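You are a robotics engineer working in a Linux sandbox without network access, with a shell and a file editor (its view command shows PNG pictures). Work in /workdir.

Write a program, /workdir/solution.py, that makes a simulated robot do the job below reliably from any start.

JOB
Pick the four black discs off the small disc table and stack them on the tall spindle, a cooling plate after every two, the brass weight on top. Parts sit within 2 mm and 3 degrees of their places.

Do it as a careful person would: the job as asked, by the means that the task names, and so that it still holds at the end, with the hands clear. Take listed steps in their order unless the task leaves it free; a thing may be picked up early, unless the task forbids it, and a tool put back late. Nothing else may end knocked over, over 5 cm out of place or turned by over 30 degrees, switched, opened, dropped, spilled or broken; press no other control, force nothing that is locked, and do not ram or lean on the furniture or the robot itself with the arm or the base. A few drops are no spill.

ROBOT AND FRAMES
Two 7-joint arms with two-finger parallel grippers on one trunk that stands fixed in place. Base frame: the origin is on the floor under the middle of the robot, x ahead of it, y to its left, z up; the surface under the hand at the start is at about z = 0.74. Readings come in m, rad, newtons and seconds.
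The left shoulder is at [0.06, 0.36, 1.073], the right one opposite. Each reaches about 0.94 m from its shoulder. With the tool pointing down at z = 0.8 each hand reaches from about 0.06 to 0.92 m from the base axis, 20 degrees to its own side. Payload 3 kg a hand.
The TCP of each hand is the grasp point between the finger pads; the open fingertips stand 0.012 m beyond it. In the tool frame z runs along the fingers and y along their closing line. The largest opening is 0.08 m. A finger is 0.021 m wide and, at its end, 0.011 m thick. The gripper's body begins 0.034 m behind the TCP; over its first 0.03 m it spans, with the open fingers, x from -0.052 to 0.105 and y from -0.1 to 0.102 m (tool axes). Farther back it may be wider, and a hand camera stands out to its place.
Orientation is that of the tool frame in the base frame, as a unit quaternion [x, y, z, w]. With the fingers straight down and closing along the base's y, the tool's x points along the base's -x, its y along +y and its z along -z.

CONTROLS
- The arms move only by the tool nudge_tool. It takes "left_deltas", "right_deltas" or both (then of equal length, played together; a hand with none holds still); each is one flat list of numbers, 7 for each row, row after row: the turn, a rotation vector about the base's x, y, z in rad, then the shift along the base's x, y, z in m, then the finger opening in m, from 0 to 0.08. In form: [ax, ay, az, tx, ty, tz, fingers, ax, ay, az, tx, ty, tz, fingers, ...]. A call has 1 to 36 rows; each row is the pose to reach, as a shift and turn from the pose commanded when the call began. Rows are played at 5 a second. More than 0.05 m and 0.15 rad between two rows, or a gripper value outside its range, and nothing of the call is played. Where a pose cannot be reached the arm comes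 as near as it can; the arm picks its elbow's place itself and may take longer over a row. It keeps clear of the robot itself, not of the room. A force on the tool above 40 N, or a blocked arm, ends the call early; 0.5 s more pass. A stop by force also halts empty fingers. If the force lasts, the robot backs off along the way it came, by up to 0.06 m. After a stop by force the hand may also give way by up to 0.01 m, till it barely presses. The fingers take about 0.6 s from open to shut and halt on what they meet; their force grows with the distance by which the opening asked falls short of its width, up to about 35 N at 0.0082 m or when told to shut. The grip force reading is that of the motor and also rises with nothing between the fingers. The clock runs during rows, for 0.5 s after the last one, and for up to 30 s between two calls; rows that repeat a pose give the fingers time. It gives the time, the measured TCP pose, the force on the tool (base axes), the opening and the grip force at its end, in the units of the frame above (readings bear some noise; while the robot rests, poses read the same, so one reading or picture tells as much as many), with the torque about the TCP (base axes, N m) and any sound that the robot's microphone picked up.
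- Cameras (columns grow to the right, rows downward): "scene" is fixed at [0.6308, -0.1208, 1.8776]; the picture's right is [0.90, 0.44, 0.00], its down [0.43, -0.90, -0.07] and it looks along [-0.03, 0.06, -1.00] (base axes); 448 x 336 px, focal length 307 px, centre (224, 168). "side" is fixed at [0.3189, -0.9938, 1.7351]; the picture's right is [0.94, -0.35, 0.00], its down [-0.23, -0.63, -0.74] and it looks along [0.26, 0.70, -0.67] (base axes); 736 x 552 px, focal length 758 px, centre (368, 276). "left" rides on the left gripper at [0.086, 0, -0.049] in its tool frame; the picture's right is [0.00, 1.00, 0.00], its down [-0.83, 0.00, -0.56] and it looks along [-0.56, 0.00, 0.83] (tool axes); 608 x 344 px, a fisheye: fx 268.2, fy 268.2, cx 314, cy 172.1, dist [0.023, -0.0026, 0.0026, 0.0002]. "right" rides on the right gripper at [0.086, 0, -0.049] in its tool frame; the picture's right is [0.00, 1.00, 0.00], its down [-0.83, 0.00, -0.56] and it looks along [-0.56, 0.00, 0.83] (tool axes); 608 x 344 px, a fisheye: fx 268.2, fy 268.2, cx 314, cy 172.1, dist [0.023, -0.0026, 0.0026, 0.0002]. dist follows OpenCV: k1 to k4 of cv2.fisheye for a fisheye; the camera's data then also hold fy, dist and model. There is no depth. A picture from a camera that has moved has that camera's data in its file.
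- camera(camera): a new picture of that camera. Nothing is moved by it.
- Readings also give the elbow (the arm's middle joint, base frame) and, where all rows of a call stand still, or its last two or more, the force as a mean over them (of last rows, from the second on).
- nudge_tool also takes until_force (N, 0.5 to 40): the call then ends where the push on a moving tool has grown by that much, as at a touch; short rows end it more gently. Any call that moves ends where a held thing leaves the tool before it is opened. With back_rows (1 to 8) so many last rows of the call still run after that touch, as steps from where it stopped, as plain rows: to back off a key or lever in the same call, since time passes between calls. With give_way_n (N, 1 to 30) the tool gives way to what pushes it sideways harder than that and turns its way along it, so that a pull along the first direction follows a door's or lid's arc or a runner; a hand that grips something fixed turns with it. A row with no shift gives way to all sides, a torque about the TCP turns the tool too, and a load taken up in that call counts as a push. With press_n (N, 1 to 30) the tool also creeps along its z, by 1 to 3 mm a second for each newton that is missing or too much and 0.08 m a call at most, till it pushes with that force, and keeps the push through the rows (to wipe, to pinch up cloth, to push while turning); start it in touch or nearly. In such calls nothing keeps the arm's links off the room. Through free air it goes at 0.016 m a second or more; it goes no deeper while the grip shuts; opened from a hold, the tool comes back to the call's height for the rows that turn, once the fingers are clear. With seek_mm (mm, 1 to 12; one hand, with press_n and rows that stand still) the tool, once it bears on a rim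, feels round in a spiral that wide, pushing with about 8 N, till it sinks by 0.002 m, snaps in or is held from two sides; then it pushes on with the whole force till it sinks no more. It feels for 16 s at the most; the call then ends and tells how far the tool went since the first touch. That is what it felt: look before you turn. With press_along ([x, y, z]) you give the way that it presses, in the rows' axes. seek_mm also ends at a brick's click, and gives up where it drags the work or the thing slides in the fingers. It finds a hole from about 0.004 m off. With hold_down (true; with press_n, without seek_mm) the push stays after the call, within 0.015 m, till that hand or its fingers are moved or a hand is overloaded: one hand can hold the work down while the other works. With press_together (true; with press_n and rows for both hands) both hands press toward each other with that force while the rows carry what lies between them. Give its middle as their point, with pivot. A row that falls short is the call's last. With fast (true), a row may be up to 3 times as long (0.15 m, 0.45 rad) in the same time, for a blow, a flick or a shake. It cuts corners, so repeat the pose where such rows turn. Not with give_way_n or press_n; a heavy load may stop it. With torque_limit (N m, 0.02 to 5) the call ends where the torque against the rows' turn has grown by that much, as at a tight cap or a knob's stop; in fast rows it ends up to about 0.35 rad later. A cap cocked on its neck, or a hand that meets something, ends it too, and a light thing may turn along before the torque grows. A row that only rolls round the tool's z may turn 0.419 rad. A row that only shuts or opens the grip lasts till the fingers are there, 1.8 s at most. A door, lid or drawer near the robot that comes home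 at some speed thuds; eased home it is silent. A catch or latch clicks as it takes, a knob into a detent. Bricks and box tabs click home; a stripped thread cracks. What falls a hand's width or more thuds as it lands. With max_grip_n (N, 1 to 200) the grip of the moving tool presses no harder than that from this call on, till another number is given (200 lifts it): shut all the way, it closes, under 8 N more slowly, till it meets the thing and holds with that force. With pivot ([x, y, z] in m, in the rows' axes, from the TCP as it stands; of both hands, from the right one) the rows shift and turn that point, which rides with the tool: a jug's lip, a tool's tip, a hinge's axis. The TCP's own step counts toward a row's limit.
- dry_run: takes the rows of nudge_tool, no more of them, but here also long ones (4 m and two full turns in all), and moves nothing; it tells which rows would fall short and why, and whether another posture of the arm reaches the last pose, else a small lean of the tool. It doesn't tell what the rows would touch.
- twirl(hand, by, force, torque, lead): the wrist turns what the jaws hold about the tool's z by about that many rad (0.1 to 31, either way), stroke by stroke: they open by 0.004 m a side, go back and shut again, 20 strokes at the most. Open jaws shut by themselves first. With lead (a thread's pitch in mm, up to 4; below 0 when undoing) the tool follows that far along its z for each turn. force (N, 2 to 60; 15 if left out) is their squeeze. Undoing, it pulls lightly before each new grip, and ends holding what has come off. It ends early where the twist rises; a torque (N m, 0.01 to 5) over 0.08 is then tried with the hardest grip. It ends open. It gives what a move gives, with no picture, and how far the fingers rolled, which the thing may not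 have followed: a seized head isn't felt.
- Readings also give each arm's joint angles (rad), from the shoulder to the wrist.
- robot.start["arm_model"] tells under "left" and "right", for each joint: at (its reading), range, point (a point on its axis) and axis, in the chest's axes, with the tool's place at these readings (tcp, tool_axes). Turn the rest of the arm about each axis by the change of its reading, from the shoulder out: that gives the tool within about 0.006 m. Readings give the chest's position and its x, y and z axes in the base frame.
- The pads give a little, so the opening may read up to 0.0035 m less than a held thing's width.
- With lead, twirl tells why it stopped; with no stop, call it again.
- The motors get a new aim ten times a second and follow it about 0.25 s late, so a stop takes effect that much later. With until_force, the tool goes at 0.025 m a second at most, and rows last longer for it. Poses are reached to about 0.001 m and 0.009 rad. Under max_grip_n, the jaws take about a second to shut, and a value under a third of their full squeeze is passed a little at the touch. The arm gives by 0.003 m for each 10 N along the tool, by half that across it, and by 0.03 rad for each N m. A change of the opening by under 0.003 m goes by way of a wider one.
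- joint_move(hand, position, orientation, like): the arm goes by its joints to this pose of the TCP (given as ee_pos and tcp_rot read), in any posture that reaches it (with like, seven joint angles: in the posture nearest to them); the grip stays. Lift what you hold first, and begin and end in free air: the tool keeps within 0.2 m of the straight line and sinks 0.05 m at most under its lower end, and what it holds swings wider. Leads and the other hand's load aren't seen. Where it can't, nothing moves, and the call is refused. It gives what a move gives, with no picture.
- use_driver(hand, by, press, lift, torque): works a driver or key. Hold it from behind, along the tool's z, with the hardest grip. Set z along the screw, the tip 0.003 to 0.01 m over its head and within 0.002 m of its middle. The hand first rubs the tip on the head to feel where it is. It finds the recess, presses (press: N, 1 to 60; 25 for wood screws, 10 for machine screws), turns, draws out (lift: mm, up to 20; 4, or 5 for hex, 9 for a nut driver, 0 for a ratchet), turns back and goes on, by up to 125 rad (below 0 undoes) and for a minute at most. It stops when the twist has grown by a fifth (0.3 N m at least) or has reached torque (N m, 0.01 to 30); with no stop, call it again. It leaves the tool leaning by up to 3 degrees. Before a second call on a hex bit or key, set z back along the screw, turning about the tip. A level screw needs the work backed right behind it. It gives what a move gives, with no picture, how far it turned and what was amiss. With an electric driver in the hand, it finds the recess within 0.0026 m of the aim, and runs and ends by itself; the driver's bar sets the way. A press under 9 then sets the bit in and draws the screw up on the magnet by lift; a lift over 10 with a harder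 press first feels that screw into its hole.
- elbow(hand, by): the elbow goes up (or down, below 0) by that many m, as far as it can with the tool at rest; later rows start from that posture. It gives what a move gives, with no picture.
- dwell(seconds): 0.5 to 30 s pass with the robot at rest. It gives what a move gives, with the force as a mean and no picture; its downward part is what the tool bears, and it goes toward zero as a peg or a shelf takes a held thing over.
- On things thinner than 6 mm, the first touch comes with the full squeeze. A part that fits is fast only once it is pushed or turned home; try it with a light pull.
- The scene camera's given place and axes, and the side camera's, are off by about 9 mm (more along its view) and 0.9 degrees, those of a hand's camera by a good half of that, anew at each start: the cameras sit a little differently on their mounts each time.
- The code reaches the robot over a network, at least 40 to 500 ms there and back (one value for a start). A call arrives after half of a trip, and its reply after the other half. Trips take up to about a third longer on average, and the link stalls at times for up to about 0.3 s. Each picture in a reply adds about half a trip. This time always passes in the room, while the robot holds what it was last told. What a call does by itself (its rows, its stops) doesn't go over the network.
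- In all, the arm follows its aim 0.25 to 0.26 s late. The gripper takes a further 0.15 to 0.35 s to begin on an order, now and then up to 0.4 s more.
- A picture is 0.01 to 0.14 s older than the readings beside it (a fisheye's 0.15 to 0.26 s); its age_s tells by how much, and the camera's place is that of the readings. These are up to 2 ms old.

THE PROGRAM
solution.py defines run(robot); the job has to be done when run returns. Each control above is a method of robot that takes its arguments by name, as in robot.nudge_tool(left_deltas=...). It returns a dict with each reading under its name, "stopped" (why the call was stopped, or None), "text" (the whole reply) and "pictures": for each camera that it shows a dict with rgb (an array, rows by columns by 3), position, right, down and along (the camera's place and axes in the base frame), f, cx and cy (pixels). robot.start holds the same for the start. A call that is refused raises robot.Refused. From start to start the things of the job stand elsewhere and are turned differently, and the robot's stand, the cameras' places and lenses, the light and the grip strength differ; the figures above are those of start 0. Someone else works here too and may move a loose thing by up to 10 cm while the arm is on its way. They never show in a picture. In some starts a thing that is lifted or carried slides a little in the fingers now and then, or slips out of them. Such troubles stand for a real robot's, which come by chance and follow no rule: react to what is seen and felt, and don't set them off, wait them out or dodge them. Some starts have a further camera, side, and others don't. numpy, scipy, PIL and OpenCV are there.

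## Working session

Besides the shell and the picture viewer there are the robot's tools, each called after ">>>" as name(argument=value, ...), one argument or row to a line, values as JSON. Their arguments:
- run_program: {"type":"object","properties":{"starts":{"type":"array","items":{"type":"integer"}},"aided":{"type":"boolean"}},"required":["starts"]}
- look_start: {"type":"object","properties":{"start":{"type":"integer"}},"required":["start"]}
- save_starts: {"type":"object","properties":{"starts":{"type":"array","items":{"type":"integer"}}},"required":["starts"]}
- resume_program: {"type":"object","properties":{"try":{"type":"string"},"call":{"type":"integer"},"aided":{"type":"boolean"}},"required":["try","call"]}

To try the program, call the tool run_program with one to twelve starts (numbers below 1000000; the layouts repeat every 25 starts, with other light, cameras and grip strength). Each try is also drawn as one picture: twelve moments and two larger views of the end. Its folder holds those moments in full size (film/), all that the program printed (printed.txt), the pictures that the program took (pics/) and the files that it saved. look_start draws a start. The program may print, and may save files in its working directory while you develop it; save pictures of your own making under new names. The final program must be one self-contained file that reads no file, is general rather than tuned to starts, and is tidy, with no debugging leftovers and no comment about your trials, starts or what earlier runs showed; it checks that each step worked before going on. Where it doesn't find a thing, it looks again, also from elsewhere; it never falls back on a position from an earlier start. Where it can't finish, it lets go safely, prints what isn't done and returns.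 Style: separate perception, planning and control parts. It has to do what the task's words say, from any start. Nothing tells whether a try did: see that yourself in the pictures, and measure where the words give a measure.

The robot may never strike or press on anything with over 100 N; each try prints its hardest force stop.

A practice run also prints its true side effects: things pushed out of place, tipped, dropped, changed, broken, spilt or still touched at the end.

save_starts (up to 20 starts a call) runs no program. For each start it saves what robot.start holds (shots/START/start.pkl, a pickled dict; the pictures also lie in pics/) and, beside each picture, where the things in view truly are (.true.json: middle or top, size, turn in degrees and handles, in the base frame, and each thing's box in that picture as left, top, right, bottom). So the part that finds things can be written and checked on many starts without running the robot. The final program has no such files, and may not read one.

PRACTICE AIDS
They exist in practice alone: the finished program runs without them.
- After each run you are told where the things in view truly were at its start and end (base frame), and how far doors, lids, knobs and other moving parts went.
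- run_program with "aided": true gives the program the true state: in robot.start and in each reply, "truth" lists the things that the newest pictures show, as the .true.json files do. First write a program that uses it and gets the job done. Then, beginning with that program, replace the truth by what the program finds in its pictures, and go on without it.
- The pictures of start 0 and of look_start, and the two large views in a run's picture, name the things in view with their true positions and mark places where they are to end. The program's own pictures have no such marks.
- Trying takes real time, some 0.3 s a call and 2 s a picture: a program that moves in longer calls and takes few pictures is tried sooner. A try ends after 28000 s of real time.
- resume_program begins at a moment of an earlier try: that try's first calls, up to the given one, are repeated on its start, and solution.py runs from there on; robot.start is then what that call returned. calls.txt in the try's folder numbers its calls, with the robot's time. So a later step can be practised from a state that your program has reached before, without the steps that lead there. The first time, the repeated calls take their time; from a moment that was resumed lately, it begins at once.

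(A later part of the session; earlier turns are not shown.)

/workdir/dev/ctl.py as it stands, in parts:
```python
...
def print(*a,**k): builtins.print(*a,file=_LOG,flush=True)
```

```bash
cd /workdir && cat src/1_perception.py
```

```text
# ----------------------------------------------------------------------------
# Perception
# ----------------------------------------------------------------------------

# Standard deviations of a shift (m) and a turn (rad), axis by axis.
READING_SLACK = np.repeat([0.001, 0.004], 3)
MOUNT_SLACK = np.repeat([0.004, 0.01], 3)
FIXED = np.zeros(6)
SLIDING = np.array([0.02, 0.02, 0, 0, 0, 0])
PINCHED = np.array([0.02, 0.02, 0.001, 0.015, 0.015, 0])
GRIPPED = np.array([0.02, 0.002, 0.02, 0.01, 0.03, 0])
RESTING = np.array([0.02, 0.02, 0.002, 0.01, 0.01, 0])
LOOSE = np.array([0.02, 0.02, 0.02, 0.2, 0.2, 0])
THREADED = np.array([0.002, 0.002, 0.002, 0.01, 0.01, 0])
EDGE_CONTRAST, RIM_BLUR = 5.0, 0.0008
# How far from an outline edges are sought, in pixels, round by round.
COARSE, FINE = (12, 10, 8, 6, 4, 3, 2, 2), (5, 4, 3, 2, 2)
SEARCH_AREA = (0.2, -0.8), (1.1, 0.8)

# The circular edges of each thing, as (radius, bottom, top) above its foot.
SPINDLE_RIMS = ((0.071, 0, 0.006), (0.0517, 0.029, 0.034))
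WEIGHT_RIMS = ((0.0397, 0, 0.003), (0.0268, 0.032, 0.032), (0.0188, 0.033, 0.033))


@dataclass(eq=False)
class Body:
    """A round thing to be matched with pictures, and how far off its pose may be."""
    rims: tuple
    foot: np.ndarray
    slack: np.ndarray
    axes: np.ndarray = field(default_factory=LEVEL.copy)

    def outline(self, eye):
        """Points of the rims as they stand out from there, and the outward direction at each."""
        outward, axis = RING @ self.axes.T, self.axes[:, 2]
        points = []
        for radius, bottom, top in self.rims:
            ring = self.foot + radius * outward
            near = ((eye - ring) * outward).sum(axis=1) > 0
            points.append(ring + np.outer(np.where(near, bottom, top), axis))
        return np.vstack(points), np.tile(outward, (len(self.rims), 1))

    def correct(self, change):
        self.foot, self.axes = self.foot + self.axes @ change[:3], self.axes @ rotation_by(change[3:])


def flat_body(kind, foot, slack, axes=LEVEL):
    return Body(((kind.radius - RIM_BLUR, 0, kind.thickness),), foot, slack, axes)


class View:
    """A hand camera's picture, with the lens and the pose that it was taken with."""

    def __init__(self, camera, picture, mount):
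        self.camera = camera
        self.image = cv2.GaussianBlur(picture["rgb"].astype(np.float32), (0, 0), 0.7)
        self.focal = np.array([picture["f"], picture["fy"]])
        self.centre = np.array([picture["cx"], picture["cy"]])
        self.distortion = np.r_[picture["dist"][::-1], 1]
        self.position = np.array(picture["position"])
        self.axes = np.column_stack([picture["right"], picture["down"], picture["along"]])
        self.correct(mount)

    def correct(self, change):
        self.position, self.axes = self.position + self.axes @ change[:3], self.axes @ rotation_by(change[3:])

    def project(self, points):
        local = (points - self.position) @ self.axes
        off_axis = np.maximum(np.linalg.norm(local[..., :2], axis=-1, keepdims=True), 1e-9)
        angle = np.arctan2(off_axis, local[..., 2:])
        bent = angle * np.polyval(self.distortion, np.minimum(angle, 1.5) ** 2)
        return self.centre + self.focal * local[..., :2] / off_axis * bent

    def shows(self, pixels):
        """Which pixels lie inside both the picture and the lens's circle."""
        inside = ((pixels > 3) & (pixels < np.array(self.image.shape[1::-1]) - 4)).all(axis=-1)
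        return inside & (np.linalg.norm((pixels - self.centre) / self.focal, axis=-1) < 1.08)

    def colours(self, pixels):
        """The colours at an array of pixels, rows by columns by 2."""
        return cv2.remap(self.image, pixels.astype(np.float32), None, cv2.INTER_CUBIC,
                         borderMode=cv2.BORDER_REPLICATE)

    def match(self, body, reach):
        """Look for an edge within so many pixels of each point of a body's outline.

        Gives the points, how their pixels move across the edge as they shift,
        the distance to the edge, and how much to trust it.
        """
        points, outward = body.outline(self.position)
        pixels = self.project(points)
        slopes = (self.project(points[:, None] + 1e-4 * np.eye(3)) - pixels[:, None]) / 1e-4
        along = np.einsum("ni,nij->nj", np.cross(body.axes[:, 2], outward), slopes)
        across = along[:, ::-1] * (1, -1) / np.linalg.norm(along, axis=1, keepdims=True)
        steps = np.arange(-reach - 0.75, reach + 0.8, 0.25)
        colours = self.colours(pixels[:, None] + steps[:, None] * across[:, None])
        contrast = np.linalg.norm(colours[:, 4:] - colours[:, :-4], axis=2)
        peak = (contrast[:, 1:-1] >= contrast[:, 2:]) & (contrast[:, 1:-1] > contrast[:, :-2])
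        contrast, steps = contrast[:, 1:-1] * peak, steps[3:-3]
        best = (np.sqrt(contrast) * np.exp(-(steps / reach) ** 2)).argmax(axis=1)
        strength = contrast[np.arange(len(best)), best] ** 2
        trust = strength / (strength + EDGE_CONTRAST ** 2) * self.shows(pixels)
        return points, np.einsum("nij,nj->ni", slopes, across), steps[best], trust

    def support(self, body):
        """The share of a body's outline that an edge in the picture follows."""
        _, slope, miss, trust = self.match(body, 3)
        tolerance = np.maximum(1, 0.0008 * np.linalg.norm(slope, axis=1))
        return np.mean((np.abs(miss) <= tolerance) & (trust > 0.6))


def adjust(views, bodies, reaches, mount_slack=FIXED):
    """Move the bodies and the views until the outlines lie on the pictures' edges.

    Gives the correction that all views of a camera share.
    """
    slack = np.concatenate([body.slack for body in bodies] + [READING_SLACK] * len(views)
                           + [mount_slack] * len(HANDS))
    blocks = np.arange(len(slack)).reshape(-1, 6)
    of_body, of_view = dict(zip(bodies, blocks)), dict(zip(views, blocks[len(bodies):]))
    of_camera = dict(zip(HANDS, blocks[-len(HANDS):]))
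    total = np.zeros(len(slack))
    for reach in reaches:
        normal, pull = np.eye(len(slack)), -total
        for view, body in itertools.product(views, bodies):
            points, slope, miss, trust = view.match(body, reach)
            by_body = np.hstack([slope @ body.axes, np.cross(points - body.foot, slope) @ body.axes])
            by_view = -np.hstack([slope @ view.axes, np.cross(points - view.position, slope) @ view.axes])
            columns = np.r_[of_body[body], of_view[view], of_camera[view.camera]]
            jacobian = np.hstack([by_body, by_view, by_view]) * slack[columns]
            weight = trust / (1 + (3 * miss / reach) ** 2) ** 2 / (0.4 * reach) ** 2
            normal[np.ix_(columns, columns)] += jacobian.T @ (weight[:, None] * jacobian)
            pull[columns] += jacobian.T @ (weight * miss)
        step = np.linalg.solve(normal, pull)
        total += step
        for body in bodies:
            body.correct((step * slack)[of_body[body]])
        for view in views:
            view.correct((step * slack)[of_view[view]] + (step * slack)[of_camera[view.camera]])
    return {camera: (total * slack)[columns] for camera, columns in of_camera.items()}


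class Map:
    """Scores for the places of the bench, gathered from several views."""
    CELL = 0.0025

    def __init__(self, views, low, high):
        self.views = views
        ticks = [np.arange(a, b, self.CELL) for a, b in zip(low, high)]
        self.places = np.stack(np.meshgrid(*ticks, indexing="ij"), axis=-1)

    def _from_above(self, view, height):
        pixels = view.project(np.dstack([self.places, np.full(self.places.shape[:2], BENCH + height)]))
        return view.colours(pixels), view.shows(pixels).astype(np.float32)

    def _offsets(self, radius):
        cells = math.ceil(radius / self.CELL) + 4
        x, y = np.mgrid[-cells:cells + 1, -cells:cells + 1] * self.CELL
        return np.hypot(x, y), np.arctan2(y, x)

    def rings(self, radius, height):
        """How well the edges round each place run along a level circle."""
        distance, angle = self._offsets(radius)
        band = np.exp(-0.5 * ((distance - radius) / 0.003) ** 2)
        band /= band.sum()
        cosines, sines, seen = np.zeros((3, *self.places.shape[:2]), np.float32)
        for view in self.views:
            image, shown = self._from_above(view, height)
            by_x, by_y = np.gradient(image, axis=(0, 1))
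            scale = shown / ((by_x ** 2 + by_y ** 2).sum(axis=2) + EDGE_CONTRAST ** 2)
            cosines += (by_x ** 2 - by_y ** 2).sum(axis=2) * scale
            sines += 2 * (by_x * by_y).sum(axis=2) * scale
            seen += shown
        score = cv2.filter2D(cosines, -1, band * np.cos(2 * angle)) + cv2.filter2D(sines, -1, band * np.sin(2 * angle))
        return score / np.maximum(cv2.filter2D(seen, -1, band), 0.6 * len(self.views))

    def brass(self, height):
        """How much yellower the weight's outline is than its surroundings, if it stood at each place."""
        distance, _ = self._offsets(0.06)
        inside, around = distance < COLLAR_RADIUS + 0.005, (distance > 0.05) & (distance < 0.06)
        yellow = np.zeros(self.places.shape[:2], np.float32)
        for view in self.views:
            image, shown = self._from_above(view, height + COLLAR_HEIGHT / 2)
            yellow += shown * yellowness(image)
        return cv2.filter2D(yellow, -1, inside / inside.sum() - around / around.sum()) / len(self.views)

    def away_from(self, xy, distance):
        return np.linalg.norm(self.places - xy, axis=2) > distance

    def peaks(self, score, count, apart):
        """The best places with their scores, no two nearer to each other than given."""
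        found = []
        for _ in range(count):
            best = np.unravel_index(score.argmax(), score.shape)
            found.append((self.places[best], score[best]))
            score = np.where(self.away_from(self.places[best], apart), score, -1)
        return found


class Space:
    """The edges that several views show, gathered in the cells of the space over the bench."""
    CELL = 0.005

    def __init__(self, views, low, high):
        x, y, z = (np.arange(a, b, self.CELL) for a, b in zip(point(low, BENCH), point(high, BENCH + 0.18)))
        self.places = np.stack(np.meshgrid(x, y, z, indexing="ij"), axis=-1).transpose(2, 0, 1, 3)
        tensors, clutter, seen = 0, 0, 0
        for view in views:
            pixels, rays = view.project(self.places), np.float32(unit(self.places - view.position))
            shown = np.float32(view.shows(pixels))
            colours = gaussian_filter(np.array([view.colours(layer) for layer in pixels]), (0.6, 0.6, 0.6, 0))
            across = np.stack(np.gradient(colours, axis=(1, 2, 0)), axis=-1)
            along = np.cross(across, rays[..., None, :])
            energy = (across ** 2).sum(axis=(3, 4))
            scale = shown / (energy + EDGE_CONTRAST ** 2)
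            tensors += (along.swapaxes(3, 4) @ along - across.swapaxes(3, 4) @ across) * scale[..., None, None]
            clutter, seen = clutter + energy * scale, seen + shown
        seen = np.maximum(seen, 0.6 * len(views))
        self.tensors, self.clutter = tensors.reshape(*seen.shape, 9) / seen[..., None], clutter / seen

    def discs(self, radius, axes, layer):
        """How well a tilted disc with a plain face would explain the edges round each place of a layer."""
        score = 0
        for outward in RING[::3] @ axes.T:
            along = np.float32(np.cross(axes[:, 2], outward))
            x, y, z = np.rint(radius * outward / self.CELL).astype(int)
            score += np.roll(self.tensors[max(layer + z, 0)] @ np.outer(along, along).ravel(), (-x, -y), axis=(0, 1))
            x, y, z = np.rint(0.7 * radius * outward / self.CELL).astype(int)
            score -= 0.4 * np.roll(self.clutter[layer + z], (-x, -y), axis=(0, 1))
        return score


def yellowness(colours):
    red, green, blue = np.moveaxis(colours, -1, 0)
    return np.clip(((np.minimum(red, 1.5 * green) - blue) / (red + 25) - 0.45) / 0.25, 0, 1)


def brightness(views, body):
    """The typical brightness of a flat part's face."""
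    face = body.foot + np.array([radius * RING for radius in (0.05, 0.06, 0.07)]) @ body.axes.T
    values = []
    for view in views:
        pixels = view.project(face)
        values.append(view.colours(pixels).mean(axis=2)[view.shows(pixels)])
    return np.median(np.concatenate(values))


def clearest(views, body):
    """The support for a body in the two views that show it best."""
    return np.mean(sorted(view.support(body) for view in views)[-2:])


def best_fit(views, guesses, least_support):
    """Fit the likeliest guesses one by one; gives the one that the pictures bear out best, or None."""
    best = None
    for body in sorted(guesses, key=lambda guess: clearest(views, guess))[-4:]:
        trial = [copy.copy(view) for view in views]
        adjust(trial, [body], FINE)
        support = clearest(trial, body)
        if support >= least_support:
            best, least_support = body, support
    return best


def spread(body, step, *spans):
    """Copies of a body on a grid, over a span (from, to) along each of its axes."""
    ticks = [np.arange(low, high + step / 2, step) for low, high in spans]
    return [replace(body, foot=body.foot + body.axes @ offset) for offset in itertools.product(*ticks)]


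def find_layout(views):
    """The bench before the job, and how each camera is mounted; None unless every thing is seen."""
    bench = Map(views, *SEARCH_AREA)
    places = bench.peaks(bench.rings(DISC.radius, SHOULDER_HEIGHT + DISC.thickness), len(ORDER), 1.8 * DISC.radius)
    feet = sorted((point(xy, BENCH + SHOULDER_HEIGHT) for xy, _ in places),
                  key=lambda foot: brightness(views, flat_body(DISC, foot, FIXED)))
    kinds = [DISC] * ORDER.count(DISC) + [PLATE] * ORDER.count(PLATE)
    flats = [flat_body(kind, foot, SLIDING) for kind, foot in zip(kinds, feet)]
    (xy, _), = bench.peaks(sum(bench.rings(radius, top) for radius, _, top in SPINDLE_RIMS), 1, 0)
    spindle = Body(SPINDLE_RIMS, point(xy, BENCH), SLIDING)
    mounts = adjust(views, [*flats, spindle], COARSE, MOUNT_SLACK)
    shades = {kind: [brightness(views, body) for body, other in zip(flats, kinds) if other is kind] for kind in kinds}
    if (min(clearest(views, body) for body in [*flats, spindle]) < 0.7
            or min(shades[PLATE]) < 1.4 * max(shades[DISC])):
        return None
    parts = [Part(kind, body.foot, peg=body.foot[:2]) for kind, body in zip(kinds, flats)]
    table = np.mean([part.foot[:2] for part in parts if part.kind is DISC], axis=0)
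    return World(spindle.foot[:2], table, [part.foot[:2] for part in parts], parts), mounts


def find_weight(views, world):
    """The middle of the weight's foot, on the bench or on top of something; None if it is not seen."""
    bench = Map(views, *SEARCH_AREA)
    for height in (0, world.stack_top - BENCH, TABLE_HEIGHT):
        score = bench.brass(height) + bench.rings(COLLAR_RADIUS, height + COLLAR_HEIGHT) / 2
        guesses = [guess for xy, _ in bench.peaks(score, 2, FLANGE_RADIUS)
                   for guess in spread(Body(WEIGHT_RIMS, point(xy, BENCH + height), RESTING), 0.004,
                                       (-0.012, 0.012), (-0.012, 0.012), (0, 0))]
        weight = best_fit(views, guesses, 0.7)
        if weight:
            return point(weight.foot, BENCH + height)
    return None


def refind_weight(view, foot):
    """The weight's foot in a close view, if it still stands about there; else None."""
    guesses = spread(Body(WEIGHT_RIMS, foot, RESTING), 0.002, (-0.006, 0.006), (-0.006, 0.006), (0, 0))
    weight = best_fit([view], guesses, 0.5)
    return point(weight.foot, foot[2]) if weight else None


def find_held_weight(view, pose):
    """The foot of the weight between the fingers of the hand that took the picture; None if it is not there."""
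    nominal = Body(WEIGHT_RIMS, pose.position - WEIGHT_GRIP_HEIGHT * UP, GRIPPED,
                   frame(unit(np.cross(UP, pose.axes[:, 1])), UP))
    weight = best_fit([view], spread(nominal, 0.002, (-0.014, 0.014), (-0.002, 0.002), (-0.016, 0.004)), 0.5)
    return weight.foot if weight else None


def find_held_part(view, kind, pose):
    """The middle of a flat part whose rim is pinched by a hand in view; None if it is not there."""
    nominal = flat_body(kind, pose.position + kind.radius * pose.axes[:, 2], PINCHED,
                        frame(pose.axes[:, 2], pose.axes[:, 1] * np.sign(pose.axes[2, 1])))
    part = best_fit([view], spread(nominal, 0.003, (-0.036, 0.012), (-0.036, 0.036), (-0.001, -0.001)), 0.55)
    return part.foot + kind.thickness / 2 * part.axes[:, 2] if part else None


def find_waiting_part(views, part):
    """A part as it lies on its peg; None if it is not there."""
    nominal = flat_body(part.kind, point(part.peg, BENCH + SHOULDER_HEIGHT), SLIDING)
    found = best_fit(views, spread(nominal, 0.003, (-0.009, 0.009), (-0.009, 0.009), (0, 0)), 0.7)
    return replace(part, foot=found.foot, normal=UP) if found else None


def resting_attitudes(kind):
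    """Yield the axes of a flat part that lies or leans on something, and the height of its middle."""
    for floor, steepest in ((0, 56), (TABLE_HEIGHT, 42), (PLATFORM_HEIGHT + 0.008, 28), (SHOULDER_HEIGHT, 14)):
        for tilt in range(0, steepest + 1, 7):
            for azimuth in np.linspace(0, 360, max(tilt, 1), endpoint=False):
                axes = rotation_by(math.radians(tilt) * direction(azimuth))
                yield axes, floor + kind.radius * math.sin(math.radians(tilt))


def find_fallen_part(views, world, part, near):
    """A part as it lies or leans near a place; None if it is not seen."""
    space = Space(views, near - 0.28, near + 0.28)
    others = [other.foot for other in world.waiting if other is not part] + [point(world.spindle, world.stack_top)]
    free = np.min([np.linalg.norm((space.places - foot)[..., :2], axis=-1) for foot in others], axis=0) > 0.06
    peaks = []
    for axes, height in resting_attitudes(part.kind):
        layer = round(height / space.CELL)
        score = np.where(free[layer], space.discs(part.kind.radius, axes, layer), -np.inf)
        foot = space.places[layer].reshape(-1, 3)[score.argmax()]
        peaks.append((score.max(), flat_body(part.kind, foot, LOOSE, axes)))
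    guesses = [body for _, body in sorted(peaks, key=lambda peak: -peak[0])[:12]]
    for body in guesses:
        adjust([copy.copy(view) for view in views], [body], COARSE[2:5])
    found = best_fit(views, guesses, 0.65)
    return replace(part, foot=found.foot, normal=found.axes[:, 2]) if found else None


def find_seated_part(views, world, kind):
    """A part that lies flat on those stacked before it; None if it does not."""
    return best_fit(views, [flat_body(kind, point(world.spindle, world.stack_top), THREADED)], 0.7)
```

```bash
cd /workdir && python3 -c "
from PIL import Image
d='runs/039_start101/pics/'
fs=['033_right','036_right','043_left','044_right','052_left','054_left']
ims=[Image.open(d+f+'.png').convert('RGB') for f in fs]
W=Image.new('RGB',(608*2,344*3))
for i,im in enumerate(ims): W.paste(im,((i%2)*608,(i//2)*344))
W.save('tmp/v101.png')
ims=[Image.open(d+f+'.png').convert('RGB').crop((200,80,420,260)).resize((660,540),Image.LANCZOS) for f in fs[:4]]
W=Image.new('RGB',(660*2,540*2))
for i,im in enumerate(ims): W.paste(im,((i%2)*660,(i//2)*540))
W.save('tmp/v101b.png')
"; cat dev/build.sh; cat dev/harness.py; cat dev/spy_run.py
```

```text
#!/bin/bash
cd /workdir; cat src/0_head.py $(ls src/[1-9]*.py) "$@" > solution.py

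# ======== development harness ========
import builtins, time as _time, pickle as _pickle, traceback as _tb
np.set_printoptions(precision=4, suppress=True, linewidth=220)
_LOG = open('log.txt', 'w')
def log(*a): builtins.print(*a, file=_LOG, flush=True)
def _f(v, k=3): return '(' + ' '.join(('%.' + str(k) + 'f') % x for x in v) + ')'
class Spy:
    def __init__(s, robot):
        s._r = robot; s.start = robot.start; s.Refused = robot.Refused; s.n = 0; s.truth = robot.start.get('truth'); s.last = robot.start; s.w = None
    def near(s, p, word=''):
        ts = [t for t in s.truth or [] if word in t['name']]
        return min(ts, key=lambda t: np.linalg.norm(np.array(t['centre'])[:len(p)] - p)) if ts else None
    def __getattr__(s, name):
        def call(**kw):
            s.n += 1
            try: r = getattr(s._r, name)(**kw)
            except s._r.Refused as e:
                log(s.n, name, 'REFUSED', str(e)[:300]); raise
            if r.get('truth'): s.truth = r['truth']
            if 'left_ee_pos' in r: s.last = r
            h = kw.get('hand') or ('left' if 'left_deltas' in kw else 'right')
            if name == 'camera': log(s.n, 'cam', kw['camera'])
            elif name == 'dry_run':
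                bad = {k: v for k, v in r.items() if 'short' in k}
                log(s.n, 'dry', h, str(bad)[:300])
            else:
                p = np.array(r[h + '_ee_pos']); R = Rotation.from_quat(r[h + '_tcp_rot']).as_matrix()
                line = '%d %s%s t%.0f %s p%.0f F%s o%.1f g%.0f' % (s.n, h[0], name[0], r['time'], _f(p), -np.degrees(np.arcsin(np.clip(R[2, 2], -1, 1))), _f(r[h + '_contact_force'], 0), 1e3 * r[h + '_opening'], r[h + '_finger_force'])
                t = s.near(p + 0.06 * R[:, 2])
                if t and np.linalg.norm(np.array(t['centre']) - p) < 0.15:
                    line += ' |%s %s t%s in%s' % (t['name'][:5], _f(t['centre']), t['tilt'], _f(1e3 * R.T @ (np.array(t['centre']) - p), 0))
                if r.get('stopped'): line += ' STOP ' + r['stopped'][:110]
                for l in r['text'].split('\n'):
                    if not l.startswith(('stops so', 'stopped', 'time', 'left_', 'right_', 'chest', 'taken', 'left joints', 'right joints')) and l.strip(): line += ' >>' + l[:200]
                log(line)
            t = s.near(np.zeros(2), 'brass')
            if t:
                w = np.array(t['centre'])
                if s.w is not None and np.linalg.norm(w - s.w) > 0.01 and abs(w[2] - 0.757) < 0.002 and abs(s.w[2] - 0.757) < 0.002: log('   WEIGHT MOVED', s.w, w)
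                s.w = w
            return r
        return call
def true_world(spy):
    T = spy.truth
    D = sorted([np.array(t['centre'][:2]) for t in T if t['name'] == 'black disc'], key=tuple); P = sorted([np.array(t['centre'][:2]) for t in T if 'plate' in t['name']], key=tuple)
    W = [np.array(t['centre'][:2]) for t in T if 'brass' in t['name']]
    parts = [Part(DISC, d) for d in D] + [Part(PLATE, p) for p in P]
    for p, n in zip(parts, 'BADCFE'): p.n = n
    return World(D[0] + (-.0005, -.222), np.mean(D, 0), D + P, parts, W[0] if W else None)

_run = run
def run(robot):
    spy = Spy(robot)
    import functools
    def traced(name, fn):
        @functools.wraps(fn)
        def inner(*a, **k):
            t0 = _time.process_time(); r = fn(*a, **k)
            if name == 'find_fallen_part':
                FALLS.append(([dict(v.__dict__, image=v.image.astype(np.float16)) for v in a[0]], dict(spindle=a[1].spindle, table=a[1].table, pegs=a[1].pegs, weight=a[1].weight, stacked=[k.name for k in a[1].stacked], waiting=[(q.kind.name, q.foot, q.peg, q is a[2]) for q in a[1].waiting]), a[3], spy.truth))
                _pickle.dump(FALLS, open('falls.pkl', 'wb'))
            log('   *', name, (None if r is None else 'ok' if name == 'find_layout' else (r.foot, r.normal) if isinstance(r, Part) else r), '%.1fs' % (_time.process_time() - t0)); return r
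        return inner
    g = globals()
    for name in [n for n in g if n.startswith(('find_', 'refind_', 'lies_'))]: g[name] = traced(name, g[name])
    _clearest = best_fit
    def bf(views, guesses, least):
        b = _clearest(views, guesses, 0)
        t = [copy.copy(v) for v in views]; adjust(t, [copy.copy(b)], FINE[-2:]); log('     fit', b.foot, 'support %.2f/%.2f' % (clearest(t, b), least))
        return _clearest(views, guesses, least)
    if VERBOSE: g['best_fit'] = bf
    _approach = Job.approach
    def approach(self, plans):
        p = _approach(self, plans)
        if p is None: log('   no plan'); return p
        what = p.part.kind.name if hasattr(p, 'source') else 'brass weight' if hasattr(p, 'reaching') else 'return'
        log('---', what, p.hand, *([p.part.foot, p.source.side, tuple(p.source.bite), round(p.source.heading), round(p.target.heading)] if hasattr(p, 'source') else [p.path[2].position, p.path[2].axes[:, 2], p.path[2].axes[:, 0]])); return p
    Job.approach = approach
    try: _run(spy)
    except Exception: log(_tb.format_exc()); builtins.print('CRASH', _tb.format_exc()[-600:])
VERBOSE = True
FALLS = []
```

View /workdir/tmp/v101b.png

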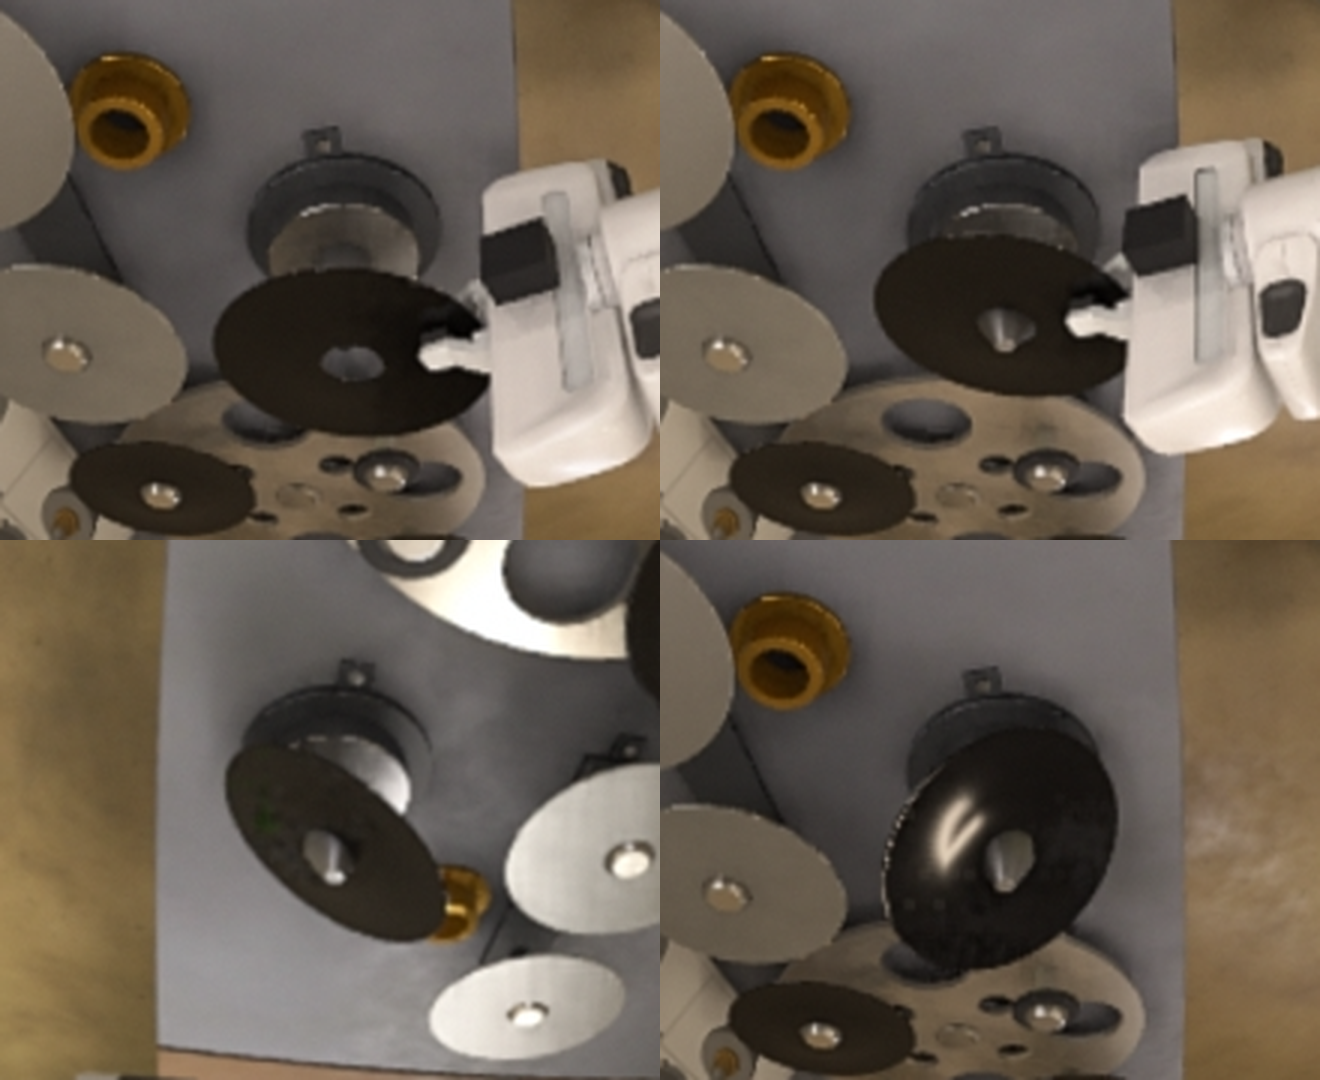

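```bash
cd /workdir && dev/build.sh dev/harness.py dev/spy_run.py && cat dev/show.sh && cat dev/sum.py
```

```text
#!/bin/bash
# compact log from the first DROP on
awk '/^DROP/{on=1} on' $1/log.txt | grep -v -E '^[0-9]+ (cam|dry .* \{\}|[lr]j )|find_weight|  fit ' | sed -E 's/stopped in |\((left|right) hand\): |; the comm.*//g; s/the force on the tool changed by as much as was asked/touch/; s/array//g' | cut -c1-${2:-170}
import sys,re,glob
for d in sys.argv[1:]:
    try: L=open(d+'/log.txt').read().split('\n')
    except Exception as e: print(d,e); continue
    out=[]; depth=[]; sup={}; last=[]; cur=None; maxf=0
    for l in L:
        m=re.search(r' o([\d.]+) g(\d+) \|(\w+).* in\((\S+) (\S+) (\S+)\)',l)
        f=re.search(r' F\((\S+) (\S+) (\S+)\)',l)
        if f: maxf=max(maxf,sum(float(x)**2 for x in f.groups())**.5)
        if l.startswith('---'): cur=[]; depth.append(cur)
        elif m and cur is not None and int(m[2])>3 and (0.1<float(m[1])<4 and m[3]!='brass' or m[3]=='brass' and float(m[1])>45): cur.append(int(m[6]))
        s=re.search(r'support ([\d.]+)/',l)
        if s: last.append(float(s[1]))
        if l.startswith('   * '):
            n=l.split()[1]
            if last: sup[n]=min(sup.get(n,1),last[-1])
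            last=[]
        if re.search(r'WEIGHT|REFUSED|Error|>>|short|STOP|\* \w+ (None|False)',l): out.append('    [%d] '%len(depth)+re.sub(r'stopped in |\(\w+ hand\): |; the commanded.*','',l)[:190])
    print(d[5:],' '.join('%d-%d'%(c[0],max(c)) if c else '-' for c in depth),'F%d'%maxf,'sup',*['%.2f'%v for v in sup.values()])
    for o in out[:int(14)]: print(o)
```

>>> run_program(
  starts=[101],
  aided=true,
)

```text
start 101: the program ran to its end; ended at 357 s after 158 calls; force stops 0; side effects: none; picture: runs/040_start101/film.png
truly, at the start (base frame, m): black disc middle [0.629, 0.384, 0.813], turned -90.0 degrees; black disc middle [0.629, 0.177, 0.813], turned -90.0 degrees; small cooling plate middle [0.836, -0.03, 0.813], turned -90.0 degrees; black disc middle [0.836, 0.384, 0.813], turned -90.0 degrees; black disc middle [0.836, 0.177, 0.813], turned -90.0 degrees; small cooling plate middle [0.836, -0.24, 0.813], turned -90.0 degrees; brass ring weight middle [0.745, -0.177, 0.757], turned 58.0 degrees
truly, at the end (base frame, m): black disc middle [0.628, -0.045, 0.776], turned -99.0 degrees; black disc middle [0.628, -0.045, 0.775], turned -106.0 degrees; small cooling plate middle [0.628, -0.045, 0.784], turned -76.0 degrees; black disc middle [0.628, -0.045, 0.781], turned -89.0 degrees; black disc middle [0.628, -0.045, 0.782], turned -104.0 degrees; small cooling plate middle [0.628, -0.045, 0.778], turned -67.0 degrees; brass ring weight middle [0.628, -0.045, 0.803], turned 57.0 degrees
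Done: four discs, two cooling plates and the brass weight are on the spindle.
```

```bash
cd /workdir && grep -v -E 'cam |  fit' runs/040_start101/log.txt | sed -n 10,75p | cut -c1-200; head -33 runs/040_start101/calls.txt | tail -14
```

```text
   * find_weight [ 0.7453 -0.1771  0.74  ] 2.1s
17 lj t29 (0.577 0.247 1.148) p79 F(-1 -0 -0) o80.1 g0
18 rj t31 (0.577 -0.336 1.148) p79 F(0 0 0) o80.0 g0
19 lj t37 (0.555 0.118 1.031) p38 F(-0 -0 0) o80.1 g0
20 dry left {}
--- black disc left [0.6304 0.1777 0.812 ] 1 (38, 0.02) 38 21
21 ln t39 (0.555 0.118 0.867) p38 F(-0 -0 0) o44.1 g0 |black (0.629 0.177 0.813) t0 in(2 15 108)
22 ln t44 (0.587 0.142 0.811) p38 F(-0 0 -0) o44.1 g0 |black (0.629 0.177 0.813) t0 in(1 36 42)
23 ln t46 (0.587 0.141 0.817) p36 F(1 1 11) o22.5 g27 |black (0.630 0.177 0.815) t5 in(2 32 46)
24 ln t49 (0.582 0.140 0.951) p0 F(1 1 -1) o1.4 g27 |black (0.624 0.174 0.951) t0 in(0 0 54)
25 ln t52 (0.567 -0.067 0.872) p6 F(-0 -1 -1) o1.4 g27 |black (0.617 -0.048 0.866) t6 in(-0 -0 54)
   * find_held_part [ 0.6207 -0.0474  0.8655] 0.3s
27 ln t54 (0.575 -0.064 0.870) p6 F(-1 0 0) o1.4 g27 |black (0.626 -0.045 0.864) t6 in(-0 -0 55)
28 ln t56 (0.578 -0.065 0.844) p11 F(3 -0 2) o1.4 g27 |black (0.627 -0.045 0.834) t11 in(2 1 54) STOP stopped in row 1 (left hand): the force on the tool changed by as much as was asked; the commanded
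   * find_held_part [ 0.6308 -0.0436  0.8324] 0.3s
30 ln t59 (0.576 -0.066 0.845) p11 F(0 0 -1) o12.1 g0 |black (0.629 -0.045 0.824) t20 in(1 -10 60)
31 ln t63 (0.542 -0.077 0.784) p54 F(0 -0 0) o23.3 g0 |black (0.628 -0.045 0.775) t0 in(-0 69 61)
32 ln t66 (0.515 -0.087 1.029) p51 F(-0 0 -0) o23.3 g0
33 lj t69 (0.579 0.246 1.147) p79 F(-0 -0 -0) o23.3 g0
   * find_seated_part Body(rims=((0.0867, 0, 0.0017),), foot=array([ 0.6296, -0.0456,  0.7732]), slack=array([0.002, 0.002, 0.002, 0.01 , 0.01 , 0.   ]), axes=array([[ 1.    , -0.    ,  0.0079],
       [-0.    ,  1.    ,  0.0027],
       [-0.0079, -0.0027,  1.    ]])) 0.0s
   * find_weight [ 0.746  -0.1795  0.74  ] 0.6s
36 lj t75 (0.573 0.462 1.029) p38 F(-1 0 -0) o23.3 g0
37 dry left {}
--- black disc left [0.6306 0.3843 0.812 ] -1 (38, 0.02) -54 -61
38 ln t77 (0.574 0.460 0.871) p38 F(-0 -0 1) o44.0 g0 |black (0.629 0.384 0.813) t0 in(1 -12 110)
39 ln t82 (0.596 0.430 0.814) p38 F(0 1 -0) o44.0 g0 |black (0.629 0.384 0.813) t0 in(1 -34 46)
40 ln t84 (0.597 0.430 0.818) p36 F(0 -2 11) o21.4 g27 |black (0.630 0.384 0.816) t6 in(1 -31 47)
41 ln t87 (0.592 0.434 0.949) p-0 F(-0 0 0) o1.2 g25 |black (0.626 0.389 0.950) t0 in(-0 -1 56)
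42 ln t91 (0.597 0.014 0.872) p6 F(0 -0 0) o1.2 g25 |black (0.623 -0.035 0.866) t6 in(0 0 56)
   * find_held_part [ 0.6261 -0.0349  0.8662] 0.4s
44 ln t94 (0.600 0.003 0.870) p6 F(-1 -0 -0) o1.2 g25 |black (0.626 -0.045 0.864) t6 in(1 1 55)
45 ln t96 (0.601 0.003 0.843) p11 F(3 -2 1) o1.2 g26 |black (0.626 -0.045 0.832) t11 in(1 0 56) STOP stopped in row 1 (left hand): the force on the tool changed by as much as was asked; the commanded 
   * find_held_part [ 0.6295 -0.046   0.8321] 0.5s
47 ln t99 (0.600 0.005 0.844) p11 F(-0 -0 0) o12.3 g0 |black (0.628 -0.045 0.824) t17 in(-0 8 60)
48 ln t103 (0.585 0.037 0.785) p54 F(-0 0 0) o23.3 g0 |black (0.628 -0.045 0.775) t0 in(2 -69 62)
49 ln t105 (0.573 0.063 1.029) p51 F(-1 -0 -1) o23.3 g0
50 lj t108 (0.578 0.247 1.148) p79 F(0 1 -0) o23.3 g0
   * find_seated_part Body(rims=((0.0867, 0, 0.0017),), foot=array([ 0.6298, -0.0461,  0.7742]), slack=array([0.002, 0.002, 0.002, 0.01 , 0.01 , 0.   ]), axes=array([[ 1.    ,  0.    ,  0.0057],
       [ 0.    ,  1.    , -0.0053],
       [-0.0057,  0.0053,  1.    ]])) 0.0s
   * find_weight [ 0.7469 -0.1785  0.74  ] 0.9s
53 rj t114 (0.796 -0.328 1.029) p38 F(0 -0 1) o80.0 g0
54 dry right {}
--- cooling plate right [ 0.8374 -0.2396  0.812 ] 1 (38, 0.02) 65 85
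55 rn t117 (0.795 -0.331 0.871) p38 F(-1 -0 1) o44.0 g0 |small (0.836 -0.240 0.813) t0 in(1 15 114)
56 rn t121 (0.811 -0.296 0.811) p38 F(1 0 1) o44.0 g0 |small (0.836 -0.240 0.813) t0 in(2 39 47)
57 rn t124 (0.813 -0.297 0.818) p36 F(0 -3 9) o23.6 g27 |small (0.837 -0.238 0.816) t5 in(3 36 53)
58 rn t126 (0.813 -0.297 0.949) p0 F(0 -1 -2) o2.7 g27 |small (0.837 -0.235 0.949) t0 in(5 -0 66)
59 rn t130 (0.622 -0.111 0.871) p6 F(-0 1 -2) o2.7 g27 |small (0.626 -0.046 0.865) t6 in(1 1 66)
   * find_held_part [ 0.6265 -0.0458  0.8645] 0.4s
61 rn t132 (0.626 -0.111 0.872) p6 F(-0 -0 -2) o2.7 g28 |small (0.628 -0.045 0.864) t6 in(3 -1 66)
62 rn t134 (0.625 -0.110 0.839) p12 F(-1 -1 -2) o2.7 g26 |small (0.628 -0.044 0.825) t12 in(2 0 68)
   * find_held_part [ 0.6291 -0.0424  0.825 ] 0.3s
64 rn t136 (0.625 -0.110 0.839) p12 F(-0 -1 -0) o12.2 g0 |small (0.628 -0.044 0.824) t12 in(2 -1 68)
65 rn t140 (0.623 -0.138 0.789) p54 F(-0 0 -1) o24.1 g0 |black (0.628 -0.045 0.775) t0 in(3 67 66)
66 rn t142 (0.619 -0.165 1.029) p50 F(0 -0 -0) o24.1 g0
67 rj t145 (0.579 -0.336 1.148) p79 F(0 0 -1) o24.1 g0
   * find_seated_part Body(rims=((0.0882, 0, 0.003),), foot=array([ 0.6303, -0.0442,  0.7782]), slack=array([0.002, 0.002, 0.002, 0.01 , 0.01 , 0.   ]), axes=array([[ 1.    , -0.    , -0.0017],
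       [-0.    ,  1.    , -0.0021],
       [ 0.0017,  0.0021,  1.    ]])) 0.0s
   * find_weight [ 0.7473 -0.1785  0.74  ] 0.6s
70 lj t151 (0.790 0.468 1.029) p38 F(-1 -0 0) o23.3 g0
71 dry left {}
--- black disc left [0.8379 0.3846 0.812 ] -1 (38, 0.02) -60 -61
20 37.5 s dry_run
21 39.3 s nudge_tool
22 44.0 s nudge_tool
23 46.0 s nudge_tool
24 48.9 s nudge_tool
25 51.8 s nudge_tool
26 52.3 s camera
27 53.9 s nudge_tool
28 56.5 s nudge_tool
29 56.9 s camera
30 59.2 s nudge_tool
31 63.3 s nudge_tool
32 65.6 s nudge_tool
33 68.9 s joint_move
```

>>> resume_program(
  try="039_start101",
  call=29,
  aided=true,
)

```text
start 101: the program ran to its end; ended at 57 s after 0 calls; force stops 0; side effects: single is still touched; picture: runs/041_start101/film.png
truly, at the start (base frame, m): black disc middle [0.629, 0.384, 0.813], turned -90.0 degrees; black disc middle [0.629, 0.177, 0.813], turned -90.0 degrees; small cooling plate middle [0.836, -0.03, 0.813], turned -90.0 degrees; black disc middle [0.836, 0.384, 0.813], turned -90.0 degrees; black disc middle [0.836, 0.177, 0.813], turned -90.0 degrees; small cooling plate middle [0.836, -0.24, 0.813], turned -90.0 degrees; brass ring weight middle [0.745, -0.177, 0.757], turned 58.0 degrees
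truly, at the end (base frame, m): black disc middle [0.629, 0.384, 0.813], turned -90.0 degrees; black disc middle [0.628, -0.045, 0.827], turned -105.0 degrees; small cooling plate middle [0.836, -0.03, 0.813], turned -90.0 degrees; black disc middle [0.836, 0.384, 0.813], turned -90.0 degrees; black disc middle [0.836, 0.177, 0.813], turned -90.0 degrees; small cooling plate middle [0.836, -0.24, 0.813], turned -90.0 degrees; brass ring weight middle [0.745, -0.177, 0.757], turned 58.0 degrees
CRASH .py", line 1454, in run
    try: _run(spy)
         ~~~~^^^^^
  File "solution.py", line 1367, in run
    job = Job(robot)
  File "solution.py", line 1085, in __init__
    self.rig = Rig(robot)
               ~~~^^^^^^^
  File "solution.py", line 992, in __init__
    self.arms = {hand: Kinematics(robot.start, hand) for hand in HANDS}
                       ~~~~~~~~~~^^^^^^^^^^^^^^^^^^^
  File "solution.py", line 568, in __init__
    origin, chest = np.array(start["chest position"]), np.array(start["chest axes"]).T
                             ~~~~~^^^^^^^^^^^^^^^^^^
KeyError: 'chest position'
```

```bash
cd /workdir && cat > solution.py <<'EOF'
import numpy as np
from scipy.spatial.transform import Rotation
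def run(robot):
    s = robot.start
    print([k for k in s])
    print(s['text'][:900])
    r = robot.camera(camera='right')
    for t in r['truth']:
        if abs(t['centre'][0]-0.628)<0.03 and abs(t['centre'][1]+0.045)<0.03: print(t)
EOF
```

```text
(no output)
```

>>> resume_program(
  try="039_start101",
  call=28,
  aided=true,
)

```text
start 101: the program ran to its end; ended at 56 s after 1 calls; force stops 0; side effects: single is still touched; picture: runs/042_start101/film.png
truly, at the start (base frame, m): black disc middle [0.629, 0.384, 0.813], turned -90.0 degrees; black disc middle [0.629, 0.177, 0.813], turned -90.0 degrees; small cooling plate middle [0.836, -0.03, 0.813], turned -90.0 degrees; black disc middle [0.836, 0.384, 0.813], turned -90.0 degrees; black disc middle [0.836, 0.177, 0.813], turned -90.0 degrees; small cooling plate middle [0.836, -0.24, 0.813], turned -90.0 degrees; brass ring weight middle [0.745, -0.177, 0.757], turned 58.0 degrees
truly, at the end (base frame, m): black disc middle [0.629, 0.384, 0.813], turned -90.0 degrees; black disc middle [0.628, -0.044, 0.827], turned -105.0 degrees; small cooling plate middle [0.836, -0.03, 0.813], turned -90.0 degrees; black disc middle [0.836, 0.384, 0.813], turned -90.0 degrees; black disc middle [0.836, 0.177, 0.813], turned -90.0 degrees; small cooling plate middle [0.836, -0.24, 0.813], turned -90.0 degrees; brass ring weight middle [0.745, -0.177, 0.757], turned 58.0 degrees
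['stopped', 'text', 'time', 'left_ee_pos', 'left_tcp_rot', 'left_contact_force', 'left_torque', 'left_opening', 'left_finger_force', 'left_joint angles', 'left_elbow', 'right_ee_pos', 'right_tcp_rot', 'right_contact_force', 'right_torque', 'right_opening', 'right_finger_force', 'right_joint angles', 'right_elbow', "left joints allow a turn about the tool's z of", 'chest position', 'chest axes', 'truth', 'pictures', 'arm_model']
time: 55.7
left_ee_pos: [0.572, -0.0675, 0.8404]
left_tcp_rot: [0.438, 0.64, 0.519, 0.36]
left_contact_force: [4.7, 0.4, 1.2]
left_torque: [0.01, -0.13, -0.05]
left_opening: 0.0012
left_finger_force: 26.8
left_joint angles: [0.709, 0.805, 0.284, 1.817, -1.819, 1.414, 0.995]
left_elbow: [0.2585, 0.16, 1.2346]
right_ee_pos: [0.577, -0.3345, 1.1478]
right_tcp_rot: [-0.64, 0.762, 0.06, 0.074]
right_contact_force: [0.3, 0.1, 0.2]
right_torque: [-0.03, 0.01, 0.01]
right_opening: 0.08
right_finger_force: 0.1
right_joint angles: [0.063, -0.155, -0.073, 2.063, 0.19, 1.206, -1.471]
right_elbow: [0.0905, -0.3636, 1.3981]
left joints allow a turn about the tool's z of: [4.538, -1.047]
chest position: [0.001, 0.0002, 1.0734]
chest axes: [[1.0, 0.0, 0.0], [0.0, 1.0, 0.0], [0.0, 0.0, 1.0]]
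{'name': 'black disc', 'centre': [0.628, -0.044, 0.828], 'size': [0.175, 0.175, 0.002], 'yaw': -105.0, 'tilt': 12, 'foot_top_z': [0.802, 0.853]}
```

>>> resume_program(
  try="039_start101",
  call=30,
  aided=true,
)

```text
start 101: the program ran to its end; ended at 59 s after 1 calls; force stops 0; side effects: none; picture: runs/043_start101/film.png
truly, at the start (base frame, m): black disc middle [0.629, 0.384, 0.813], turned -90.0 degrees; black disc middle [0.629, 0.177, 0.813], turned -90.0 degrees; small cooling plate middle [0.836, -0.03, 0.813], turned -90.0 degrees; black disc middle [0.836, 0.384, 0.813], turned -90.0 degrees; black disc middle [0.836, 0.177, 0.813], turned -90.0 degrees; small cooling plate middle [0.836, -0.24, 0.813], turned -90.0 degrees; brass ring weight middle [0.745, -0.177, 0.757], turned 58.0 degrees
truly, at the end (base frame, m): black disc middle [0.629, 0.384, 0.813], turned -90.0 degrees; black disc middle [0.628, -0.045, 0.823], turned -105.0 degrees; small cooling plate middle [0.836, -0.03, 0.813], turned -90.0 degrees; black disc middle [0.836, 0.384, 0.813], turned -90.0 degrees; black disc middle [0.836, 0.177, 0.813], turned -90.0 degrees; small cooling plate middle [0.836, -0.24, 0.813], turned -90.0 degrees; brass ring weight middle [0.745, -0.177, 0.757], turned 58.0 degrees
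['stopped', 'text', 'time', 'left_ee_pos', 'left_tcp_rot', 'left_contact_force', 'left_mean force', 'left_torque', 'left_opening', 'left_finger_force', 'left_joint angles', 'left_elbow', 'right_ee_pos', 'right_tcp_rot', 'right_contact_force', 'right_mean force', 'right_torque', 'right_opening', 'right_finger_force', 'right_joint angles', 'right_elbow', "left joints allow a turn about the tool's z of", 'chest position', 'chest axes', 'truth', 'pictures', 'arm_model']
time: 58.1
left_ee_pos: [0.5701, -0.0687, 0.84]
left_tcp_rot: [0.44, 0.642, 0.516, 0.358]
left_contact_force: [1.1, 0.0, 0.4]
left_mean force: [0.83, 0.24, 0.17]
left_torque: [-0.02, -0.01, -0.02]
left_opening: 0.0124
left_finger_force: 0.0
left_joint angles: [0.707, 0.803, 0.288, 1.819, -1.815, 1.408, 0.991]
left_elbow: [0.2581, 0.1608, 1.2375]
right_ee_pos: [0.5768, -0.3355, 1.1477]
right_tcp_rot: [-0.64, 0.763, 0.061, 0.073]
right_contact_force: [-0.7, 0.3, 0.2]
right_mean force: [0.16, -0.25, 0.04]
right_torque: [0.0, 0.02, 0.0]
right_opening: 0.08
right_finger_force: 0.0
right_joint angles: [0.063, -0.155, -0.073, 2.063, 0.19, 1.208, -1.471]
right_elbow: [0.0942, -0.3635, 1.398]
left joints allow a turn about the tool's z of: [4.538, -1.047]
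chest position: [0.001, 0.0002, 1.0734]
chest axes: [[1.0, 0.0, 0.0], [0.0, 1.0, 0.0], [0.0, 0.0, 1.0]]
{'name': 'black disc', 'centre': [0.628, -0.045, 0.823], 'size': [0.175, 0.175, 0.002], 'yaw': -105.0, 'tilt': 12, 'foot_top_z': [0.796, 0.85]}
```

>>> resume_program(
  try="039_start101",
  call=31,
  aided=true,
)

```text
start 101: the program ran to its end; ended at 63 s after 1 calls; force stops 0; side effects: single is still touched; picture: runs/044_start101/film.png
truly, at the start (base frame, m): black disc middle [0.629, 0.384, 0.813], turned -90.0 degrees; black disc middle [0.629, 0.177, 0.813], turned -90.0 degrees; small cooling plate middle [0.836, -0.03, 0.813], turned -90.0 degrees; black disc middle [0.836, 0.384, 0.813], turned -90.0 degrees; black disc middle [0.836, 0.177, 0.813], turned -90.0 degrees; small cooling plate middle [0.836, -0.24, 0.813], turned -90.0 degrees; brass ring weight middle [0.745, -0.177, 0.757], turned 58.0 degrees
truly, at the end (base frame, m): black disc middle [0.629, 0.384, 0.813], turned -90.0 degrees; black disc middle [0.628, -0.045, 0.778], turned -105.0 degrees; small cooling plate middle [0.836, -0.03, 0.813], turned -90.0 degrees; black disc middle [0.836, 0.384, 0.813], turned -90.0 degrees; black disc middle [0.836, 0.177, 0.813], turned -90.0 degrees; small cooling plate middle [0.836, -0.24, 0.813], turned -90.0 degrees; brass ring weight middle [0.745, -0.177, 0.757], turned 58.0 degrees
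['stopped', 'text', 'time', 'left_ee_pos', 'left_tcp_rot', 'left_contact_force', 'left_torque', 'left_opening', 'left_finger_force', 'left_joint angles', 'left_elbow', 'right_ee_pos', 'right_tcp_rot', 'right_contact_force', 'right_torque', 'right_opening', 'right_finger_force', 'right_joint angles', 'right_elbow', "left joints allow a turn about the tool's z of", 'chest position', 'chest axes', 'truth', 'pictures', 'arm_model']
time: 61.8
left_ee_pos: [0.5439, -0.0772, 0.778]
left_tcp_rot: [0.542, 0.786, 0.246, 0.169]
left_contact_force: [1.5, 0.1, 1.3]
left_torque: [-0.02, -0.02, 0.01]
left_opening: 0.0243
left_finger_force: 0.2
left_joint angles: [0.394, 0.808, 0.476, 1.813, -1.415, 0.864, 0.63]
left_elbow: [0.3015, 0.219, 1.2376]
right_ee_pos: [0.577, -0.3345, 1.1478]
right_tcp_rot: [-0.64, 0.762, 0.06, 0.074]
right_contact_force: [0.3, 0.1, 0.2]
right_torque: [-0.03, 0.01, 0.01]
right_opening: 0.08
right_finger_force: 0.1
right_joint angles: [0.063, -0.155, -0.073, 2.063, 0.19, 1.206, -1.471]
right_elbow: [0.0905, -0.3636, 1.3981]
left joints allow a turn about the tool's z of: [4.189, -1.396]
chest position: [0.001, 0.0002, 1.0734]
chest axes: [[1.0, 0.0, 0.0], [0.0, 1.0, 0.0], [0.0, 0.0, 1.0]]
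{'name': 'black disc', 'centre': [0.628, -0.045, 0.778], 'size': [0.175, 0.175, 0.002], 'yaw': -105.0, 'tilt': 4, 'foot_top_z': [0.769, 0.788]}
```

```bash
cd /workdir && cat > solution.py <<'EOF'
import numpy as np
from scipy.spatial.transform import Rotation
def run(robot):
    s = robot.start
    print(s['stopped'], s['time'], s['left_ee_pos'], s['left_tcp_rot'], s['left_contact_force'], s['left_opening'])
    r = robot.camera(camera='right')
    for t in r['truth']:
        if abs(t['centre'][0]-0.628)<0.03 and abs(t['centre'][1]+0.045)<0.03: print(t)
EOF
```

```text
(no output)
```

>>> resume_program(
  try="039_start101",
  call=27,
  aided=true,
)

```text
start 101: the program ran to its end; ended at 54 s after 1 calls; force stops 0; side effects: single is still touched; picture: runs/045_start101/film.png
truly, at the start (base frame, m): black disc middle [0.629, 0.384, 0.813], turned -90.0 degrees; black disc middle [0.629, 0.177, 0.813], turned -90.0 degrees; small cooling plate middle [0.836, -0.03, 0.813], turned -90.0 degrees; black disc middle [0.836, 0.384, 0.813], turned -90.0 degrees; black disc middle [0.836, 0.177, 0.813], turned -90.0 degrees; small cooling plate middle [0.836, -0.24, 0.813], turned -90.0 degrees; brass ring weight middle [0.745, -0.177, 0.757], turned 58.0 degrees
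truly, at the end (base frame, m): black disc middle [0.629, 0.384, 0.813], turned -90.0 degrees; black disc middle [0.627, -0.045, 0.863], turned -106.0 degrees; small cooling plate middle [0.836, -0.03, 0.813], turned -90.0 degrees; black disc middle [0.836, 0.384, 0.813], turned -90.0 degrees; black disc middle [0.836, 0.177, 0.813], turned -90.0 degrees; small cooling plate middle [0.836, -0.24, 0.813], turned -90.0 degrees; brass ring weight middle [0.745, -0.177, 0.757], turned 58.0 degrees
None 53.5 [0.5704, -0.0682, 0.8706] [0.422, 0.612, 0.551, 0.378] [1.1, 0.0, 0.0] 0.0012
{'name': 'black disc', 'centre': [0.627, -0.045, 0.863], 'size': [0.175, 0.175, 0.002], 'yaw': -106.0, 'tilt': 6, 'foot_top_z': [0.85, 0.877]}
```

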